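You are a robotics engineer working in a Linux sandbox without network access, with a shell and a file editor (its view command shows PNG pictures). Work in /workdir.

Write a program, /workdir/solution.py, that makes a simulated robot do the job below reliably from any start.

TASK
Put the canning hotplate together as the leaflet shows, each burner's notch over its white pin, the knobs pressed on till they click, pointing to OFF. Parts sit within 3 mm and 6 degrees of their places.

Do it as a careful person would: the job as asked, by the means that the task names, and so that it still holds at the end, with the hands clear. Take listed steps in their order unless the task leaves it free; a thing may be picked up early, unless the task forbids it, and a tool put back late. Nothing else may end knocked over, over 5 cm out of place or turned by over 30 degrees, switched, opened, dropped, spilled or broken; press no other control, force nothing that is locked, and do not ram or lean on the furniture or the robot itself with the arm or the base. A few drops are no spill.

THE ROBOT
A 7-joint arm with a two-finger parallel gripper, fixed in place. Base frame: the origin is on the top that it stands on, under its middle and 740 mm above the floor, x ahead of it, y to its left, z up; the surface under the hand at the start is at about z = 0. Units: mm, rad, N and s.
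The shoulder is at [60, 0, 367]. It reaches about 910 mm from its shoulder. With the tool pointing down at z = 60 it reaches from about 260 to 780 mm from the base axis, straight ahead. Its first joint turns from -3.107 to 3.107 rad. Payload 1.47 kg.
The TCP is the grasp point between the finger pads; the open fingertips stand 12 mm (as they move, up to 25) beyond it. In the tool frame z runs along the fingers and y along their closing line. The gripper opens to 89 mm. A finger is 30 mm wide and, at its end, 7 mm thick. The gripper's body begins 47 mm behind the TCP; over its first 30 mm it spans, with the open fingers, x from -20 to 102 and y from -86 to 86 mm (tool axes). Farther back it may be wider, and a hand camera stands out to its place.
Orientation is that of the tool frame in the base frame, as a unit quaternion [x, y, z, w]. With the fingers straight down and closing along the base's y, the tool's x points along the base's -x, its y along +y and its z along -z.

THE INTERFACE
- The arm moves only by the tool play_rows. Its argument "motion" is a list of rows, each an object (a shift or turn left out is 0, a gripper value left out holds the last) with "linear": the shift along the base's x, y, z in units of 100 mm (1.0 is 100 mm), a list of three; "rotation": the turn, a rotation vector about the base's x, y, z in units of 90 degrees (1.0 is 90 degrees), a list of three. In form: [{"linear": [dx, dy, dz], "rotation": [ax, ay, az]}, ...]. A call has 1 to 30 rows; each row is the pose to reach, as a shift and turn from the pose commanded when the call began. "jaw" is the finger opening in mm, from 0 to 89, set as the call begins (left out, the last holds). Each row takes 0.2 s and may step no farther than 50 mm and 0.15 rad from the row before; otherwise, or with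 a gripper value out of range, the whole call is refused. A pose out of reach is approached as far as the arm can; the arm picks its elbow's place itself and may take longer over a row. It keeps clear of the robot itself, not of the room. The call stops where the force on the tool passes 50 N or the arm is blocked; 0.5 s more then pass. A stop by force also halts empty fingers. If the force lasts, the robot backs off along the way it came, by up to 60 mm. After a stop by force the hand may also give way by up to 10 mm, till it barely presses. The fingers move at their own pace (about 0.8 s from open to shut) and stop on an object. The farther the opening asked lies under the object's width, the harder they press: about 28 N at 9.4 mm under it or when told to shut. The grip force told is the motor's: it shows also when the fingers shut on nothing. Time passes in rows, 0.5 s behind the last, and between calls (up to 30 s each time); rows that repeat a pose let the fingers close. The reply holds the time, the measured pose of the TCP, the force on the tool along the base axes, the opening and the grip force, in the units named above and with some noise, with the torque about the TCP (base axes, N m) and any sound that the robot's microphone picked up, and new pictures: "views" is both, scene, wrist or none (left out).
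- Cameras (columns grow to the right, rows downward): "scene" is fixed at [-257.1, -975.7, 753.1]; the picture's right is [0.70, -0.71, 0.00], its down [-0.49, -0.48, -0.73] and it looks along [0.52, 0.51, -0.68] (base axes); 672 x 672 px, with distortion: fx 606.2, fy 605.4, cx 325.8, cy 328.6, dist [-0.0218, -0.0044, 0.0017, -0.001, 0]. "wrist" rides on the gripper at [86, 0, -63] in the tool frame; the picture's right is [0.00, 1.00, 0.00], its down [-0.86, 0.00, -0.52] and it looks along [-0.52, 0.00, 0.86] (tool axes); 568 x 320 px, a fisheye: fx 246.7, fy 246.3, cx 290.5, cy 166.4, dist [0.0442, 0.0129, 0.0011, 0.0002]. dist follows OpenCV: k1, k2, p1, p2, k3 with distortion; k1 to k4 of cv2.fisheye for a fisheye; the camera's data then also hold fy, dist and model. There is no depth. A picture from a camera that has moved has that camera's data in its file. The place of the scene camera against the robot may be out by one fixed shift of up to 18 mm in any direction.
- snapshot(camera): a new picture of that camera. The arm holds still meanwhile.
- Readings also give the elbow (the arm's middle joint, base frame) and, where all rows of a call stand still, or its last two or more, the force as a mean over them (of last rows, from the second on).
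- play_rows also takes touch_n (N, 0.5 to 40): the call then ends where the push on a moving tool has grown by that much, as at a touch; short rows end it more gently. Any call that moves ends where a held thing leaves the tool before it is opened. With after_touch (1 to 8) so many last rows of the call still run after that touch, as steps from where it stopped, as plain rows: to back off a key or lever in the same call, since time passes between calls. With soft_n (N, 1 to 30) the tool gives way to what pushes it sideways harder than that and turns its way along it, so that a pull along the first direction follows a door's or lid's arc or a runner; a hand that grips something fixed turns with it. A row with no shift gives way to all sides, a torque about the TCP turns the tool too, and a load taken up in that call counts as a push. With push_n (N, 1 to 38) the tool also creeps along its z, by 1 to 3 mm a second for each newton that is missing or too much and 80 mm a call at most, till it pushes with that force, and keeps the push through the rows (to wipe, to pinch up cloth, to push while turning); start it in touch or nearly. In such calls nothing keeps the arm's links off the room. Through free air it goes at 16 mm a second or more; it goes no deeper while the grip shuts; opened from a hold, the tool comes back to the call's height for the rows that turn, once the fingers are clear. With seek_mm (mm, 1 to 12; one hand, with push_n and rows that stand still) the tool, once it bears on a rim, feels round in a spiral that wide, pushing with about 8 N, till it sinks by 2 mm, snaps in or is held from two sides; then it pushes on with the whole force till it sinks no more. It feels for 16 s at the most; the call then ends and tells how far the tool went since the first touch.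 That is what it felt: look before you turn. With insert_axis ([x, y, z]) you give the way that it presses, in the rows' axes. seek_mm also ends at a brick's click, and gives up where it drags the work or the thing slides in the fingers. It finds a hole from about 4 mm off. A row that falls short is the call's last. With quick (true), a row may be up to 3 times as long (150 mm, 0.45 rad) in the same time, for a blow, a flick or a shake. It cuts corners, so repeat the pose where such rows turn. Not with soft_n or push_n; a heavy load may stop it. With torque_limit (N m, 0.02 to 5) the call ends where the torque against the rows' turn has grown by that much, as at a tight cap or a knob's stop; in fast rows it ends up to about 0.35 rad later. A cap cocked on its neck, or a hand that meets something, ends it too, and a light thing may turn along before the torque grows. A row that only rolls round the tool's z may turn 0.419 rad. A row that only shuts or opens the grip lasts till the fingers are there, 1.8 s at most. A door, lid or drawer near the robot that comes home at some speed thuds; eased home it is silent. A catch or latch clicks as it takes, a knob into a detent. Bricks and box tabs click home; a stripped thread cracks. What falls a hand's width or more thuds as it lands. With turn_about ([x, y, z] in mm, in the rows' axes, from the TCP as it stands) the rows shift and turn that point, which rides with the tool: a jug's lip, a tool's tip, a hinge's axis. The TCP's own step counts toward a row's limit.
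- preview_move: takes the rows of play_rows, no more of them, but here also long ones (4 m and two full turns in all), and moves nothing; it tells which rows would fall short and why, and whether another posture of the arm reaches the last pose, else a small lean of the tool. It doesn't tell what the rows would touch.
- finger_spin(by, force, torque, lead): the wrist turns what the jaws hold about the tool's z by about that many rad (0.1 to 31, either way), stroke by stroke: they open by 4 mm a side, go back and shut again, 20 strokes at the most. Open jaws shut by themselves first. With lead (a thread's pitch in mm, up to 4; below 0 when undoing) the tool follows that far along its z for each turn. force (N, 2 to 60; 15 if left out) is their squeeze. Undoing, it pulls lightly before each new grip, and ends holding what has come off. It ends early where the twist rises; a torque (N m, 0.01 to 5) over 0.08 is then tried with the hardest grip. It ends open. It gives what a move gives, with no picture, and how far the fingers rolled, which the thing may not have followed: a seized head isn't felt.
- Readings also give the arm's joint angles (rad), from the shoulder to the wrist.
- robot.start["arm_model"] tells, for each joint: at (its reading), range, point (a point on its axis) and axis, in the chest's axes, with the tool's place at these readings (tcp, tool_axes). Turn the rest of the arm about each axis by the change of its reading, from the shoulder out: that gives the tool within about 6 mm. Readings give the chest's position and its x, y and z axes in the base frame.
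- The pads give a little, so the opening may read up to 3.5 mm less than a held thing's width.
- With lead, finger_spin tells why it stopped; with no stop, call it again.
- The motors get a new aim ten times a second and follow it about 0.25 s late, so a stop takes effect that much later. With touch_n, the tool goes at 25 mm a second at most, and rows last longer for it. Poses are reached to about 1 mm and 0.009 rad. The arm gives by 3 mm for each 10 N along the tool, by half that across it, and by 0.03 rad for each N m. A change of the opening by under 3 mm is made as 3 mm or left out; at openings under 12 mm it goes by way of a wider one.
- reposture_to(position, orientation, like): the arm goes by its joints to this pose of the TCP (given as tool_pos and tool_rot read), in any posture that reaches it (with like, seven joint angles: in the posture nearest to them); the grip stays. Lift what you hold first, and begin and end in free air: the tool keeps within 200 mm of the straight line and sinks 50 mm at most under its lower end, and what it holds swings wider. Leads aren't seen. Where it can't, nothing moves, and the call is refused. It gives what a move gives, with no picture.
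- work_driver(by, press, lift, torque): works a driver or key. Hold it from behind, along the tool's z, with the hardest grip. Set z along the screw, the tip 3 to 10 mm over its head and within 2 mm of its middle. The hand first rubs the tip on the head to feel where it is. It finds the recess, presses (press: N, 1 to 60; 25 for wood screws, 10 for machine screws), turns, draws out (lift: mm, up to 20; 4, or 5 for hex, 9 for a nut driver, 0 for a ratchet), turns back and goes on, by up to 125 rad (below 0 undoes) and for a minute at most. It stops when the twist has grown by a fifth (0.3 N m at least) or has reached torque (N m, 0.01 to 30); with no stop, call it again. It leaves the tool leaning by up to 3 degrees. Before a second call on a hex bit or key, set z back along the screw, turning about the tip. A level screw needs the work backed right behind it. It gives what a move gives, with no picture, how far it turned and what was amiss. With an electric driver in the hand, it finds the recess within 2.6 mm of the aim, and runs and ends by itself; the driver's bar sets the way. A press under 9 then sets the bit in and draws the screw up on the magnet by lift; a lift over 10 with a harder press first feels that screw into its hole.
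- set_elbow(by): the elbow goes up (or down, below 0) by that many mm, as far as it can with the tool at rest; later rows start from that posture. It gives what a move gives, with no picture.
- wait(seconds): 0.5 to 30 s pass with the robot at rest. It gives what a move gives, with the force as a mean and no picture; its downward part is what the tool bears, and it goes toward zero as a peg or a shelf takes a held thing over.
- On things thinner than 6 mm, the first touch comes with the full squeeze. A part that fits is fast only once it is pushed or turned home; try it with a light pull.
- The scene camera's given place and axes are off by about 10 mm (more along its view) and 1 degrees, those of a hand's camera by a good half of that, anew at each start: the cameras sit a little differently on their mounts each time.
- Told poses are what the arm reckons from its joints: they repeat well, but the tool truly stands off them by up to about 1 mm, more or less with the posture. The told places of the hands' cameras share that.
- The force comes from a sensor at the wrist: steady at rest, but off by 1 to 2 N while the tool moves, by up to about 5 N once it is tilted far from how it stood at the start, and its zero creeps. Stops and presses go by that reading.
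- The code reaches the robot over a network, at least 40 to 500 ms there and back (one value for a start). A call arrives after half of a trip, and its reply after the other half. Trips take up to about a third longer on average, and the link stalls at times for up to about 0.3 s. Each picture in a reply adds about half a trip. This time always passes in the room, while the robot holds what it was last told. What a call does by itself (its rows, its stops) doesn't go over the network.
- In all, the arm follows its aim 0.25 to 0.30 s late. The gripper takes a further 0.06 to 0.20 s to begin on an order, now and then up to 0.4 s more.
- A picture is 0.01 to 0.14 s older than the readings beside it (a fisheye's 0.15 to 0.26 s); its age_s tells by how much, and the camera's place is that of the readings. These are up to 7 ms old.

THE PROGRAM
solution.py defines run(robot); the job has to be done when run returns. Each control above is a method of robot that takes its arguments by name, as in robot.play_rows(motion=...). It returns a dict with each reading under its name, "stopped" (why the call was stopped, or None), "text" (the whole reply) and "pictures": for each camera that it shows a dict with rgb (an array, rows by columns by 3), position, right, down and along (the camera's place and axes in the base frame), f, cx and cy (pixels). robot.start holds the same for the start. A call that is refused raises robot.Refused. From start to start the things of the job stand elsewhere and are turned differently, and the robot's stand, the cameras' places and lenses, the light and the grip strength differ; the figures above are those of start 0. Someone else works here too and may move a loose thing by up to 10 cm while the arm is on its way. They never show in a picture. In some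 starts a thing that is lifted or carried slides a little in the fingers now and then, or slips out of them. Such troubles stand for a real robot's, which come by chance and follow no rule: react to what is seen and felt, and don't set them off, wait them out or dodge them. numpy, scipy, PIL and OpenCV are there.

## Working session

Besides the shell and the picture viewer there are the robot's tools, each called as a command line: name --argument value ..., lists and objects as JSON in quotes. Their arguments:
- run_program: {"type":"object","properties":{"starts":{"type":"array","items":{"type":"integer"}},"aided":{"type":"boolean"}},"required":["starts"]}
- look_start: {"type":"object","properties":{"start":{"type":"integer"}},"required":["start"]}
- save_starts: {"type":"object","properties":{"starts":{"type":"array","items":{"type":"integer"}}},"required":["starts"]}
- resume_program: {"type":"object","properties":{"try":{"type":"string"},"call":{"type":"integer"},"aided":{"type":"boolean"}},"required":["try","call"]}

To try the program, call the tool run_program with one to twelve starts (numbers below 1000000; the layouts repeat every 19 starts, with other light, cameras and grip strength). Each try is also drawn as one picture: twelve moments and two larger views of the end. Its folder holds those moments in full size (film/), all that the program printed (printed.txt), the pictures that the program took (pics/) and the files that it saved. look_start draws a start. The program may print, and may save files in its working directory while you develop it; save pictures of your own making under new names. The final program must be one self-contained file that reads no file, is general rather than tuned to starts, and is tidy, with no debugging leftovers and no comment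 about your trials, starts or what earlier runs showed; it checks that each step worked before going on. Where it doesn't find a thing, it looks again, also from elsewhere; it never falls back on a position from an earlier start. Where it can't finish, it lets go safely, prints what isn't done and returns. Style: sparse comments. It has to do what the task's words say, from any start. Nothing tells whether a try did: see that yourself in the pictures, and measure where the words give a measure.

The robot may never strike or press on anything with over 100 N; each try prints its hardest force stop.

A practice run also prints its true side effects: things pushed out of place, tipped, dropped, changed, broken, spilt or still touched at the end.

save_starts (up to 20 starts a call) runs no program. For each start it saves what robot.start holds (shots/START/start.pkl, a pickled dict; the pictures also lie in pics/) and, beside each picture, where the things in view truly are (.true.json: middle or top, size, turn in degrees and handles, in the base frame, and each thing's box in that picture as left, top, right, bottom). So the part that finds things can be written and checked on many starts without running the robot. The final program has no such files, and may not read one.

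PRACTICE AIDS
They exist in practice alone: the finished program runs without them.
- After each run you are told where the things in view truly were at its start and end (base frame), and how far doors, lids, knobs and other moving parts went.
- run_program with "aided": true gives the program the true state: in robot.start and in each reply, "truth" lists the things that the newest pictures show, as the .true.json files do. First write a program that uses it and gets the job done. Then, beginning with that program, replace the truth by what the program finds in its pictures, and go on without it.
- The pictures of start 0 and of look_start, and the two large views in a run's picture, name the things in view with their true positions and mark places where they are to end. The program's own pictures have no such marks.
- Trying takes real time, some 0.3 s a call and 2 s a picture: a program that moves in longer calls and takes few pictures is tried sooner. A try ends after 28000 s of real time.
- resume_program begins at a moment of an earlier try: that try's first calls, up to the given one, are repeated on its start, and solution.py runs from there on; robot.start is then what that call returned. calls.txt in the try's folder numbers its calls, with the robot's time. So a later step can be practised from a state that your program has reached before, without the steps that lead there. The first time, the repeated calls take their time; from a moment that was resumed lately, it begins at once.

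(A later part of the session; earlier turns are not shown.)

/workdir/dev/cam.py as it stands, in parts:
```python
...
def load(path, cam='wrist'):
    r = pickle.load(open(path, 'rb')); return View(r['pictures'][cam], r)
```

View /workdir/dev/a.png

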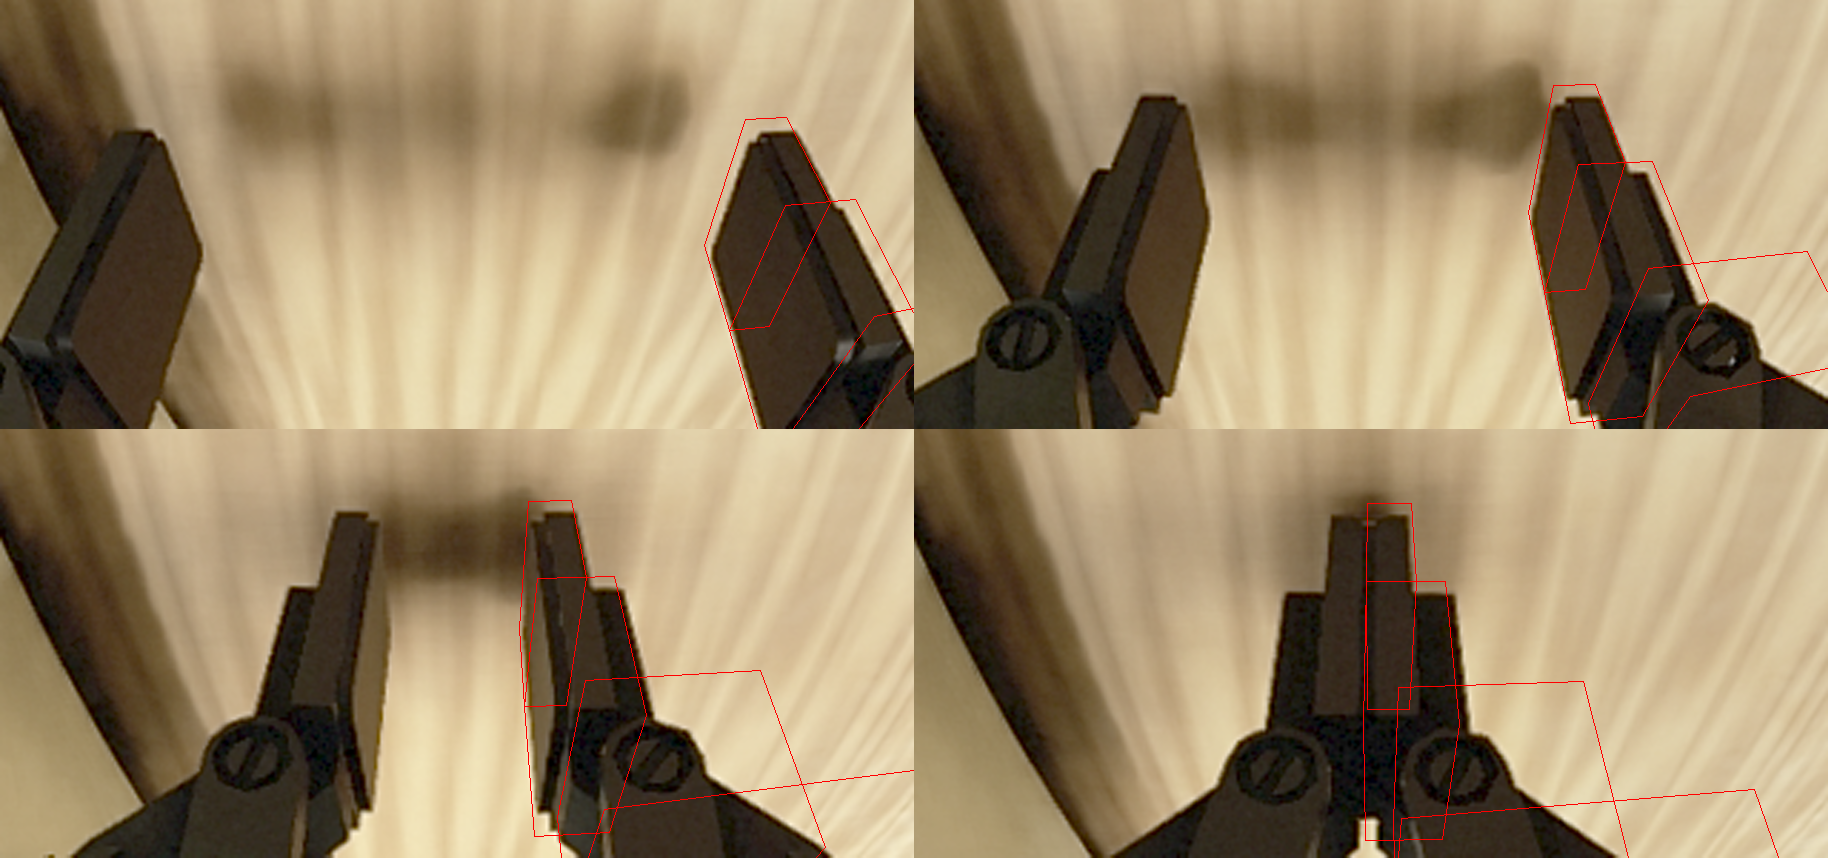

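```bash
cd /workdir; ls; ls src dev runs; cat src/00_head.py src/10_geom.py; cat dev/cam.py; cat dev/kin.py
```

```text
dev
pics
runs
shots
solution.py
src
start0
dev:
a.png
b.png
ba1.py
base.py
base2.py
base3.py
base4.py
c.png
cam.py
crop.py
e1.py
e2.py
e3.py
e4.py
e5.py
e6.py
e7.py
fing.py
kin.py
m0.png
m12.png
m18.png
m6.png
mm.py
mont.py
prof.py
w0.png
w1.png
z.png
z2.png

runs:
002_start0
003_start17
004_start17
005_start17
006_start17
007_start17
008_start17

src:
00_head.py
10_geom.py
"""Assembles the canning hotplate: drip rings, burner heads, caps, pan supports, knobs."""
import cv2
import numpy as np
from scipy.spatial.transform import Rotation

UP = np.array([0., 0., 1.])


# ---------------------------------------------------------------- poses

def rot(vector):
    return Rotation.from_rotvec(vector).as_matrix()


def rotvec(matrix):
    return Rotation.from_matrix(matrix[:3, :3]).as_rotvec()


def pose(position=(0, 0, 0), turn=(0, 0, 0)):
    T = np.eye(4)
    T[:3, :3], T[:3, 3] = rot(turn), position
    return T


def upright(x, y, z, yaw=0.):
    return pose((x, y, z), (0, 0, yaw))


def inv(T):
    return np.linalg.inv(T)


def apply(T, points):
    return np.asarray(points, float) @ T[:3, :3].T + T[:3, 3]


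def shifted(T, shift):
    return pose(shift) @ T


def turned(T, turn, about=None):
    about = T[:3, 3] if about is None else about
    return pose(about, turn) @ pose(-np.asarray(about)) @ T


def unit(v):
    return v / (np.linalg.norm(v, axis=-1, keepdims=True) + 1e-12)


def wrap(angle, period=2 * np.pi):
    return (angle + period / 2) % period - period / 2


def heading(T):
    return np.arctan2(T[1, 0] - T[0, 1], T[0, 0] + T[1, 1])


def tilt(T):
    return np.arccos(np.clip(T[2, 2], -1, 1))


def swing_between(a, b):
    axis = np.cross(a, b)
    return unit(axis) * np.arctan2(np.linalg.norm(axis), np.dot(a, b))


def around(angles, radius=1., z=0.):
    angles = np.asarray(angles, float)
    return np.stack(np.broadcast_arrays(radius * np.cos(angles), radius * np.sin(angles), z), -1)


def fingertip(width):
    """How far the fingertips stand beyond the TCP: the fingers swing on an arc."""
    return np.sqrt(55 ** 2 - ((width - 18) / 2) ** 2) - 30
import numpy as np, cv2, pickle
from scipy.spatial.transform import Rotation as Rot
from scipy.optimize import least_squares

class View:
    def __init__(s, pic, reply=None):
        s.rgb = pic['rgb']; s.pos0 = np.array(pic['position'], float)
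        M = np.array([pic['right'], pic['down'], pic['along']], float).T
        u, _, vt = np.linalg.svd(M); s.M0 = u @ vt
        s.f = np.array([pic['f'], pic.get('fy', pic['f'])]); s.c = np.array([pic['cx'], pic['cy']])
        s.k = np.array(pic['dist'], float); s.fish = pic['model'] == 'fisheye'
        s.reply = reply; s.set(np.zeros(6))
    def set(s, e):
        s.pos = s.pos0 + s.M0 @ e[:3]; s.M = s.M0 @ Rot.from_rotvec(e[3:6]).as_matrix()
    def proj(s, P):
        q = (np.asarray(P, float) - s.pos) @ s.M
        if s.fish:
            r = np.hypot(q[..., 0], q[..., 1]) + 1e-9; t = np.arctan2(r, q[..., 2]); t2 = t * t
            d = t * (1 + t2 * (s.k[0] + t2 * (s.k[1] + t2 * (s.k[2] + t2 * s.k[3]))))
            return q[..., :2] * (d / r)[..., None] * s.f + s.c
        x, y = q[..., 0] / q[..., 2], q[..., 1] / q[..., 2]; r2 = x * x + y * y; k = s.k
        g = 1 + r2 * (k[0] + r2 * (k[1] + r2 * k[4]))
        return np.stack([x * g + 2 * k[2] * x * y + k[3] * (r2 + 2 * x * x), y * g + k[2] * (r2 + 2 * y * y) + 2 * k[3] * x * y], -1) * s.f + s.c
    def ray(s, uv):
        m = (np.asarray(uv, float) - s.c) / s.f; d = np.linalg.norm(m, axis=-1) + 1e-12
        if s.fish:
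            t = d.copy()
            for _ in range(12):
                t2 = t * t; t = d / (1 + t2 * (s.k[0] + t2 * (s.k[1] + t2 * (s.k[2] + t2 * s.k[3]))))
            q = np.concatenate([m * (np.sin(t) / d)[..., None], np.cos(t)[..., None]], -1)
        else:
            n = cv2.undistortPoints(m.reshape(-1, 1, 2), np.eye(3), s.k).reshape(m.shape)
            q = np.concatenate([n, np.ones_like(d)[..., None]], -1); q /= np.linalg.norm(q, axis=-1, keepdims=True)
        return q @ s.M.T
    def hit(s, uv, z):
        r = s.ray(uv); return s.pos + r * ((z - s.pos[2]) / r[..., 2])[..., None]
    def ortho(s, c, half, z, res=0.5, img=None):
        g = np.arange(-half, half + 1e-6, res); X, Y = np.meshgrid(c[0] + g, c[1] + g, indexing='ij')
        uv = s.proj(np.stack([X, Y, np.full_like(X, z)], -1)).astype(np.float32)
        return cv2.remap(s.rgb if img is None else img, uv[..., 0], uv[..., 1], cv2.INTER_CUBIC)
def load(path, cam='wrist'):
    r = pickle.load(open(path, 'rb')); return View(r['pictures'][cam], r)
import numpy as np, pickle
from scipy.spatial.transform import Rotation as Rot
class Kin:
    def __init__(s, start):
        m = start['arm_model']; C = np.array(start['chest axes']).T; o = np.array(start['chest position'])
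        s.at = np.array(m['at']); s.lim = np.array(m['range'])
        s.pt = np.array(m['point']) @ C.T + o; s.ax = np.array(m['axis']) @ C.T
        s.ax /= np.linalg.norm(s.ax, axis=1)[:, None]
        s.tcp = C @ m['tcp'] + o; s.rot = Rot.from_matrix(C @ np.array(m['tool_axes']).T).as_matrix()
    def fk(s, q):
        Rs = Rot.from_rotvec(s.ax * (q - s.at)[:, None]).as_matrix()
        R, t = np.eye(3), np.zeros(3); pts, axs = [], []
        for i in range(7):
            pts.append(R @ s.pt[i] + t); axs.append(R @ s.ax[i])
            t = t + R @ (s.pt[i] - Rs[i] @ s.pt[i]); R = R @ Rs[i]
        return R @ s.tcp + t, R @ s.rot, np.array(pts), np.array(axs)
    def ik(s, p, R, like, iters=60):
        q = np.array(like, float)
        for _ in range(iters):
            P, M, pts, axs = s.fk(q)
            e = np.r_[(p - P) / 300, Rot.from_matrix(R @ M.T).as_rotvec()]
            J = np.vstack([np.cross(axs, P - pts).T / 300, axs.T])
            Ji = J.T @ np.linalg.inv(J @ J.T + 1e-4 * np.eye(6))
            d = Ji @ e + 0.3 * (np.eye(7) - Ji @ J) @ (like - q)
            q = np.clip(q + d / max(1, np.abs(d).max() / 0.3), s.lim[:, 0], s.lim[:, 1])
        return q, np.linalg.norm(e[:3]) * 300, np.linalg.norm(e[3:])
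```

```bash
cd /workdir; cat dev/base.py dev/base2.py dev/base3.py dev/base4.py; cat dev/e6.py
```

```text
import numpy as np, cv2, pickle, time
from scipy.spatial.transform import Rotation as Rot

def down(yaw=0.0):
    return Rot.from_euler('z', yaw, degrees=True) * Rot.from_quat([0, 1, 0, 0])

class Arm:
    def __init__(s, robot):
        s.r = robot; s.last = robot.start
        s.p = np.array(robot.start['tool_pos'], float); s.R = Rot.from_quat(robot.start['tool_rot'])
        s.n = 0
    def rows(s, p, R, step=45., astep=0.14):
        d = np.array(p, float) - s.p; rv = (R * s.R.inv()).as_rotvec()
        n = max(1, int(np.ceil(max(np.linalg.norm(d) / step, np.linalg.norm(rv) / astep))))
        return [dict(linear=list(d * k / n / 100), rotation=list(rv * k / n / (np.pi / 2))) for k in range(1, n + 1)]
    def go(s, p, R=None, step=45., hold=0, **kw):
        R = s.R if R is None else R
        while True:
            rows = s.rows(p, R, step)
            if len(rows) + hold <= 30: break
            rows = rows[:25]
            s.last = s.r.play_rows(motion=rows)
            s.p = s.p + np.array(rows[-1]['linear']) * 100
            s.R = Rot.from_rotvec(np.array(rows[-1]['rotation']) * np.pi / 2) * s.R
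        s.last = s.r.play_rows(motion=rows + [rows[-1]] * hold, **kw)
        s.p = np.array(p, float); s.R = R
        e = np.linalg.norm(np.array(s.last['tool_pos']) - s.p)
        if s.last['stopped'] or e > 3:
            print('  !! go', np.round(p), 'stopped', s.last['stopped'], 'err', round(e, 1))
            s.p = np.array(s.last['tool_pos'], float); s.R = Rot.from_quat(s.last['tool_rot'])
        return s.last
    def snap(s, name, cam='wrist'):
        r = s.r.snapshot(camera=cam)
        pickle.dump(r, open(f'{name}.pkl', 'wb'))
        return r
    def look(s, name, target, dist, R):
        cam = np.array([86, 0, -63.]); al = np.array([-0.52, 0, 0.86])
        s.go(np.array(target) - R.apply(cam + al * dist), R, hold=2)
        return s.snap(name)
def wrap(a): return (a + np.pi) % (2 * np.pi) - np.pi
def posture(k, p, R, flip=False):
    M = R.as_matrix(); w = np.array(p) - M[:, 2] * 247
    az = np.arctan2(w[1], w[0] - 60); yaw = np.arctan2(-M[1, 0], -M[0, 0])
    like = np.array([az, 0.2, 0, 2.2, 0, 0.8, wrap(np.pi + az - yaw)])
    if flip: like[4:] = [flip * 2.9, -0.6, wrap(like[6] - flip * 2.9)]
    like[6] = np.clip(like[6], -3, 3)
    return k.ik(np.array(p, float), M, like)
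def repo(a, k, p, R, flip=False):
    q, ep, er = posture(k, p, R, flip)
    try:
        a.last = a.r.reposture_to(position=[float(x) for x in p], orientation=[float(x) for x in R.as_quat()], like=[float(x) for x in q])
    except a.r.Refused as e:
        print('   refused', q.round(2), round(ep, 1), str(e)[:150]); return False
    a.p = np.array(p, float); a.R = R
    return q
BASE = np.array([60., 0])
def polar(p, R):
    d = p[:2] - BASE; az = np.arctan2(d[1], d[0]); z = R.apply([0, 0, 1])
    ax = np.cross([0, 0, -1], z); n = np.linalg.norm(ax); lean = ax / max(n, 1e-9) * np.arctan2(n, -z[2])
    x = Rot.from_rotvec(-lean).apply(R.apply([1, 0, 0])); lean = Rot.from_euler('z', -az).apply(lean)
    return np.array([az, np.hypot(*d), p[2], lean[0], lean[1], wrap(np.arctan2(x[1], x[0]) - az)])
def unpolar(c):
    Z = Rot.from_euler('z', c[0])
    return np.r_[BASE, 0] + Z.apply([c[1], 0, c[2]]), Z * Rot.from_rotvec([c[3], c[4], 0]) * down(np.degrees(c[5]) + 180)
def play(a, poses, **kw):
    while poses:
        now, poses = poses[:30], poses[30:]
        rows = [dict(linear=list((p - a.p) / 100), rotation=list((R * a.R.inv()).as_rotvec() / (np.pi / 2))) for p, R in now]
        a.last = a.r.play_rows(motion=rows, **(kw if not poses else {}))
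        a.p, a.R = now[-1]
        e = np.linalg.norm(np.array(a.last['tool_pos']) - a.p)
        if a.last['stopped'] or e > 6:
            print('  !! play', np.round(a.p), 'stopped', a.last['stopped'], 'err', round(e, 1), a.last['joint angles'])
            a.p = np.array(a.last['tool_pos'], float); a.R = Rot.from_quat(a.last['tool_rot']); break
    return a.last
def swing(p0, R0, p1, R1, step=40):
    c0, c1 = polar(p0, R0), polar(p1, R1); n = 1
    while True:
        P = [unpolar(c0 + (c1 - c0) * k / n) for k in range(n + 1)]
        if n * 0.3 > abs(c1[5] - c0[5]) and all(np.linalg.norm(b[0] - a[0]) < step and (b[1] * a[1].inv()).magnitude() < 0.14 for a, b in zip(P, P[1:])): return P[1:]
        n += 1
def travel(a, p, R, up=170, hold=2, **kw):
    p = np.array(p, float); h = max(up, a.p[2], p[2]); p0 = np.r_[a.p[:2], h]; p1 = np.r_[p[:2], h]
    P = swing(a.p, a.R, p0, a.R) + swing(p0, a.R, p1, R) + swing(p1, R, p, R)
    return play(a, P + [P[-1]] * hold, **kw)
def shot(a, name):
    r = a.r.play_rows(motion=[{}], views='wrist'); a.last = r; pickle.dump(r, open(f'{name}.pkl', 'wb')); return r
def lookat(a, name, target, dist, yaw, tilt, off=0.0, up=170):
    R = Rot.from_euler('z', yaw, degrees=True) * Rot.from_euler('y', -tilt, degrees=True) * down()
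    cam = np.array([86, 0, -63.]); al = Rot.from_euler('y', off, degrees=True).apply([-0.52, 0, 0.86])
    p = np.array(target) - R.apply(cam + al * dist)
    r0 = travel(a, p, R, up)
    r = shot(a, name)
    print(name, np.round(p), np.round(a.last['joint angles'],2), (r0['tool_pos'] - p).round(1), (r['tool_pos'] - p).round(1), np.degrees((Rot.from_quat(r['tool_rot']) * R.inv()).as_rotvec()).round(2))
STD = ('t','tool_pos','tool_rot','ft_force','wrist_torque','width','grasp_force','joint angles','elbow','chest position','chest axes',"joints allow a turn about the tool's z of")
def st(a, tag):
    r = a.last
    print(f"  {tag}: t={r['t']} p={r['tool_pos']} F={r['ft_force']} T={r['wrist_torque']} w={r['width']} g={r['grasp_force']}", [l[:170] if not l.startswith('stopped in row') else l[:40] for l in r['text'].split('\n') if l.split(':')[0] not in STD])
def raw(a, rows, **kw):
    a.last = a.r.play_rows(motion=rows, **kw); return a.last
def tip(w): return 25 - (55 - np.sqrt(55**2 - ((w - 18) / 2)**2))
def truth(a, name):
    c = [t for t in a.last.get('truth', []) if name in t['name']]
    if c:
        t = min(c, key=lambda t: np.linalg.norm(np.array(t['centre']) - a.p)); print('   truth', t['name'], t['centre'], t['yaw'], t['tilt'], t['foot_top_z'])
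def trim(a, p, R):
    for _ in range(2):
        dp = p - np.array(a.last['tool_pos']); dr = (R * Rot.from_quat(a.last['tool_rot']).inv()).as_rotvec()
        raw(a, [dict(linear=list(dp / 100), rotation=list(dr / (np.pi / 2)))] * 2)
    a.p, a.R = np.array(p, float), R
def sync(a):
    a.p = np.array(a.last['tool_pos'], float)
def pick(a, name, p, R, w, ztip):
    z = R.apply([0, 0, 1]); p = np.r_[p, ztip] - z * tip(w)
    travel(a, p + [0, 0, 30], R, jaw=w + 16); trim(a, p + [0, 0, 30], R)
    play(a, swing(a.p, R, p, R, 8) + [(p, R)]); st(a, 'at ' + name)
    raw(a, [{}], jaw=0); st(a, 'shut')
    play(a, swing(a.p, R, p + [0, 0, 25], R, 8)); play(a, swing(a.p, R, p + [0, 0, 100], R, 20) + [(p + [0, 0, 100], R)] * 3); st(a, 'lifted')
    shot(a, 'hand_' + name.replace(' ', '') + str(int(a.last['t']))); truth(a, name)
    return p
def put(a, name, p, R, w, drop=14, **kw):
    p = np.array(p, float); h = p + [0, 0, drop]
    travel(a, h, R, up=175); trim(a, h, R); st(a, 'over ' + str(p.round(1)))
    shot(a, 'over_' + name.replace(' ', '') + str(int(a.last['t']))); truth(a, name)
    raw(a, [dict(linear=[0, 0, -0.01 * i]) for i in range(1, drop + 5)], touch_n=3); st(a, 'touch'); sync(a)
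    if kw:
        raw(a, [{}] * 10, **kw); st(a, 'seek'); sync(a)
    raw(a, [{}], jaw=w + 12); st(a, 'open')
    play(a, swing(a.p, R, a.p + [0, 0, 60], R, 15))
    shot(a, 'put_' + name.replace(' ', '') + str(int(a.last['t']))); truth(a, name)
def u(deg): return np.array([np.cos(np.radians(deg)), np.sin(np.radians(deg))])
def run(robot):
    a = Arm(robot); k = Kin(robot.start)
    SL, SR = np.array([289.8, -243.9]), np.array([289.6, -415.6])
    repo(a, k, [290,-330,320], down(30))
    # rings
    p = pick(a, 'ring', np.array([167.5,-743.7]) + 56 * u(98), down(8), 4, 16)
    put(a, 'ring', np.r_[SR + 56 * u(120), p[2] + 50], down(30), 4, drop=16)
    p = pick(a, 'ring', np.array([187,55]) + 56 * u(10), down(100), 4, 16) if 0 else None
    R = down(100); p = np.r_[np.array([187,55]) + 56 * u(10), 16 + tip(4)]
    travel(a, p + [60,0,100], R, jaw=20); repo(a, k, p + [60,0,100], R); travel(a, p + [0,0,30], R, up=0); trim(a, p + [0,0,30], R)
    play(a, swing(a.p, R, p, R, 8) + [(p, R)]); st(a, 'at ring'); raw(a, [{}], jaw=0); st(a, 'shut')
    play(a, swing(a.p, R, p + [0,0,15], R, 8) + swing(p + [0,0,15], R, p + [30,0,25], R, 8) + swing(p + [30,0,25], R, p + [40,0,120], R, 20)); st(a, 'lifted'); shot(a, 'hand_ring2'); truth(a, 'ring')
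    put(a, 'ring', np.r_[SL + 56 * u(-60), p[2] + 50], down(30), 4, drop=16)
    # heads: notch = yaw - 90; camera side = tool yaw + 180
    p = pick(a, 'large burner head', [256.9,-576.7], down(168 + 90 - 40), 56, 19.5)
    put(a, 'large burner head', np.r_[SL, p[2] + 52], down(-40 + 360), 56) if 0 else None
    put(a, 'large burner head', np.r_[SL, p[2] + 52], down(-40), 56)
    travel(a, [300,-200,220], down(90)); repo(a, k, [300,-200,220], down(90))
    p = pick(a, 'small burner head', [267,-69], down(58 + 90), 44, 19.5)
    put(a, 'small burner head', np.r_[SR, p[2] + 52], down(0), 44)
    p = pick(a, 'large burner cap', [367,-36], down(90), 58, 15.5)
    put(a, 'large burner cap', np.r_[SL, p[2] + 66], down(30), 58)
    p = pick(a, 'small burner cap', [346.3,-567.7], down(30), 46, 15.5)
    put(a, 'small burner cap', np.r_[SR, p[2] + 66], down(30), 46)
    # knobs: stripe = yaw + 90
    p = pick(a, 'knob', [32,-580.5], down(-9 + 90), 12, 10)
    put(a, 'knob', np.r_[178.7, -415.6, p[2] + 60], down(0), 12, drop=18, push_n=30, seek_mm=3)
    lookat(a, 'end', (270,-330,60), 230, 0, -10)
```

View /workdir/start0/pics/000_scene.png

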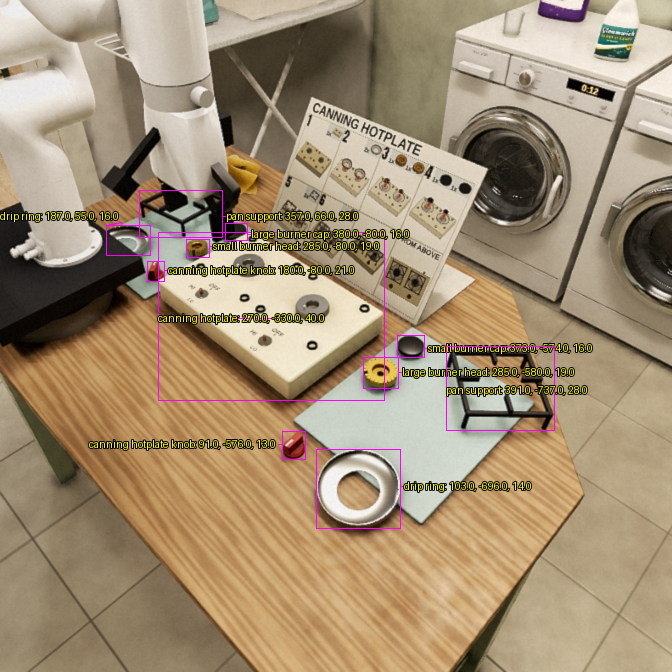

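```bash
cd /workdir; ls shots/0 shots/0/pics; cat shots/0/pics/*scene*.true.json | head -60; ls runs/005_start17 runs/003_start17 runs/007_start17 runs/002_start0; cat dev/crop.py dev/mm.py
```

```text
shots/0:
pics
start.pkl

shots/0/pics:
000_scene.json
000_scene.png
000_scene.true.json
000_wrist.json
000_wrist.png
000_wrist.true.json
{"time_s": 0.0, "things": [{"name": "canning hotplate", "centre": [270.0, -330.0, 40.0], "size": [360.0, 250.0, 79.0], "yaw": -90.0, "tilt": 0, "foot_top_z": [0.0, 79.0], "box": [158, 232, 384, 400]}, {"name": "drip ring", "centre": [187.0, 55.0, 16.0], "size": [116.0, 116.0, 16.0], "yaw": -90.0, "tilt": 0, "foot_top_z": [8.0, 24.0], "box": [106, 225, 150, 255]}, {"name": "large burner head", "centre": [285.0, -580.0, 19.0], "size": [55.0, 56.0, 22.0], "yaw": -125.0, "tilt": 0, "foot_top_z": [8.0, 30.0], "box": [363, 357, 398, 388]}, {"name": "large burner cap", "centre": [380.0, -80.0, 16.0], "size": [58.0, 58.0, 16.0], "yaw": -90.0, "tilt": 0, "foot_top_z": [8.0, 24.0], "box": [225, 223, 247, 240]}, {"name": "pan support", "centre": [357.0, 66.0, 28.0], "size": [137.0, 137.0, 48.0], "yaw": 8.0, "tilt": 4, "foot_top_z": [0.0, 56.0], "box": [139, 190, 222, 237]}, {"name": "drip ring", "centre": [103.0, -696.0, 14.0], "size": [116.0, 116.0, 16.0], "yaw": -112.0, "tilt": 6, "foot_top_z": [-3.0, 30.0], "box": [316, 449, 400, 528]}, {"name": "small burner head", "centre": [285.0, -80.0, 19.0], "size": [44.0, 44.0, 22.0], "yaw": -55.0, "tilt": 0, "foot_top_z": [8.0, 30.0], "box": [186, 239, 209, 257]}, {"name": "small burner cap", "centre": [373.0, -574.0, 16.0], "size": [46.0, 46.0, 16.0], "yaw": -105.0, "tilt": 0, "foot_top_z": [8.0, 24.0], "box": [397, 335, 424, 357]}, {"name": "pan support", "centre": [391.0, -737.0, 28.0], "size": [137.0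, 137.0, 48.0], "yaw": 136.0, "tilt": 4, "foot_top_z": [0.0, 56.0], "box": [446, 346, 554, 430]}, {"name": "canning hotplate knob", "centre": [180.0, -80.0, 21.0], "size": [34.0, 34.0, 26.0], "yaw": -50.0, "tilt": 0, "foot_top_z": [8.0, 34.0], "box": [147, 261, 164, 281]}, {"name": "canning hotplate knob", "centre": [91.0, -576.0, 13.0], "size": [34.0, 34.0, 26.0], "yaw": 93.0, "tilt": 0, "foot_top_z": [0.0, 26.0], "box": [282, 431, 305, 459]}]}runs/002_start0:
calls.txt
capS.pkl
film
film.png
headL.pkl
hp_all.pkl
knobR.pkl
leafA0.pkl
leafA1.pkl
leafA2.pkl
leafA3.pkl
leafB0.pkl
leafB1.pkl
leafB2.pkl
leafB3.pkl
left_all.pkl
pics
printed.txt
ringR.pkl
scene_end.pkl
seatL.pkl
seatR.pkl
solution.py
stemL.pkl
stemR.pkl
supR.pkl

runs/003_start17:
cal0.pkl
cal1.pkl
cal2.pkl
cal3.pkl
cal4.pkl
cal5.pkl
cal6.pkl
cal7.pkl
cal8.pkl
cal9.pkl
calls.txt
cap_a.pkl
film
film.png
head_a.pkl
head_b.pkl
head_c.pkl
knob_a.pkl
knob_b.pkl
knob_c.pkl
knob_d.pkl
pics
printed.txt
ring_a.pkl
ring_b.pkl
seatL_a.pkl
seatL_b.pkl
seatR_a.pkl
seatR_b.pkl
solution.py
stem_a.pkl
stem_b.pkl
stem_c.pkl
stem_d.pkl
stem_e.pkl
sup_a.pkl
sup_b.pkl

runs/005_start17:
cal0.pkl
cal1.pkl
cal2.pkl
cal3.pkl
cal4.pkl
calls.txt
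cap_a.pkl
cap_b.pkl
film
film.png
head_a.pkl
head_b.pkl
head_c.pkl
knob_a.pkl
knob_b.pkl
knob_c.pkl
knob_d.pkl
pics
printed.txt
ring_a.pkl
ring_b.pkl
ring_c.pkl
seatL_b.pkl
seatR_a.pkl
seatR_b.pkl
solution.py
stem_a.pkl
stem_b.pkl
stem_c.pkl
stem_d.pkl
stem_e.pkl
sup_a.pkl
sup_b.pkl

runs/007_start17:
calls.txt
end.pkl
film
film.png
hand_knob245.pkl
hand_largeburnercap179.pkl
hand_largeburnerhead96.pkl
hand_ring18.pkl
hand_ring2.pkl
hand_smallburnercap213.pkl
hand_smallburnerhead142.pkl
over_knob253.pkl
over_largeburnercap187.pkl
over_largeburnerhead110.pkl
over_ring26.pkl
over_ring66.pkl
over_smallburnercap220.pkl
over_smallburnerhead152.pkl
pics
printed.txt
put_knob273.pkl
put_largeburnercap196.pkl
put_largeburnerhead118.pkl
put_ring36.pkl
put_ring76.pkl
put_smallburnercap228.pkl
put_smallburnerhead162.pkl
solution.py
import sys; sys.path.insert(0,'/workdir/dev')
from cam import *
def crop(v, P, half, size=450, gamma=1.0):
    """perspective re-rendering aimed at P, half-width in mm"""
    P=np.array(P,float); d=P-v.pos; d/=np.linalg.norm(d); r=np.cross(d,[0,0,1.]) if abs(d[2])<.97 else -v.M[:,0]; r=r-d*(r@d); r/=np.linalg.norm(r); u=np.cross(d,r)
    g=np.linspace(-half,half,size); X,Y=np.meshgrid(g,g)
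    uv=v.proj(P+X[...,None]*r+Y[...,None]*u).astype(np.float32)
    o=cv2.remap(v.rgb,uv[...,0],uv[...,1],cv2.INTER_CUBIC)[:,:,::-1]
    o=(255*(o/255.)**gamma).astype(np.uint8)
    def to(Q):
        q=np.asarray(Q,float)-v.pos; q=q*(np.linalg.norm(P-v.pos)/(q@d))[...,None]
        return (np.stack([q@r,q@u],-1)/half+1)*(size-1)/2
    return np.ascontiguousarray(o),to
def grid(ims,cols,out):
    ims=list(ims)
    while len(ims)%cols: ims.append(np.zeros_like(ims[0]))
    cv2.imwrite(out,np.vstack([np.hstack(ims[i:i+cols]) for i in range(0,len(ims),cols)]))
E17=np.r_[1.53,3.4,-.52,np.radians([.59,-.37,-.07])]
import sys, pickle, numpy as np, cv2
# usage: mm.py out cols scale flip dir names...
out, cols, sc, flip, d = sys.argv[1], int(sys.argv[2]), float(sys.argv[3]), int(sys.argv[4]), sys.argv[5]
ims=[]
for n in sys.argv[6:]:
    if n.endswith('.png'): a=cv2.imread(f'{d}/{n}')
    else:
        r=pickle.load(open(f'{d}/{n}.pkl','rb')); a=list(r['pictures'].values())[0]['rgb'][:,:,::-1]
    if flip: a=a[::-1,::-1]
    a=cv2.resize(np.ascontiguousarray(a),None,fx=sc,fy=sc,interpolation=cv2.INTER_CUBIC)
    cv2.putText(a,n,(5,20),0,0.7,(0,0,255),2); ims.append(a)
while len(ims)%cols: ims.append(np.zeros_like(ims[0]))
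cv2.imwrite(out,np.vstack([np.hstack(ims[i:i+cols]) for i in range(0,len(ims),cols)]))
```

```bash
cd /workdir; python3 - <<'E'
import json
for s in range(19):
    t=json.load(open(f'shots/{s}/pics/000_scene.true.json'))['things']
    print(s,' | '.join(f"{x['name'].replace('canning hotplate','hp').replace('burner ','').replace('pan ','').replace('drip ','')[:9]} {x['centre'][0]:.0f},{x['centre'][1]:.0f},{x['centre'][2]:.0f} y{x['yaw']:.0f}"+(f" t{x['tilt']}" if x['tilt'] else '') for x in t))
E
python3 dev/mm.py dev/a.png 2 1.6 0 runs/005_start17 sup_a sup_b cal0 cal2
```

```text
0 hp 270,-330,40 y-90 | ring 187,55,16 y-90 | large hea 285,-580,19 y-125 | large cap 380,-80,16 y-90 | support 357,66,28 y8 t4 | ring 103,-696,14 y-112 t6 | small hea 285,-80,19 y-55 | small cap 373,-574,16 y-105 | support 391,-737,28 y136 t4 | hp knob 180,-80,21 y-50 | hp knob 91,-576,13 y93
1 hp 270,-330,40 y-90 | ring 187,55,16 y-90 | large hea 285,-580,19 y-125 | large cap 380,-80,16 y-90 | support 397,98,28 y-3 t3 | ring 162,-759,16 y-69 | small hea 291,-22,19 y31 | small cap 383,-593,16 y11 | support 348,-713,32 y-90 | hp knob 180,-80,21 y-50 | hp knob 117,-587,19 y14 t25 | hp leafle 530,-330,133 y-90
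2 hp 286,-334,40 y-92 | ring 187,55,16 y-90 | large hea 285,-580,19 y-125 | large cap 380,-80,16 y-90 | support 436,89,28 y-146 t4 | ring 159,-761,16 y27 | small hea 287,-104,19 y36 | small cap 380,-580,16 y-90 | support 348,-713,32 y-90 | hp knob 180,-80,21 y-50 | hp knob 138,-562,21 y4 | hp leafle 530,-330,133 y-90 | board 275,5,4 y-90
3 hp 283,-337,40 y-88 | ring 187,55,16 y-90 | large hea 285,-580,19 y-125 | large cap 380,-80,16 y-90 | support 371,93,28 y56 t4 | ring 183,-770,16 y-62 | small hea 282,-100,19 y-139 | small cap 372,-598,16 y-144 | support 383,-726,28 y-102 t4 | hp knob 180,-80,21 y-50 | hp knob 175,-588,21 y17 | second bo 275,-665,4 y-90
4 hp 320,120,40 y-90 | ring 237,505,16 y-90 | large hea 349,-133,19 y167 | large cap 424,387,16 y131 | support 460,567,28 y175 t3 | ring 189,-281,16 y-30 | small hea 337,425,19 y-180 | small cap 451,-138,16 y-125 | support 460,-284,28 y49 t4 | hp knob 230,370,21 y-50 | hp knob 244,-118,21 y-110 | board 325,455,4 y-90 | hp leafle 580,120,133 y-90Traceback (most recent call last):
  File "<stdin>", line 4, in <module>
  File "<stdin>", line 4, in <genexpr>
KeyError: 'yaw'
```

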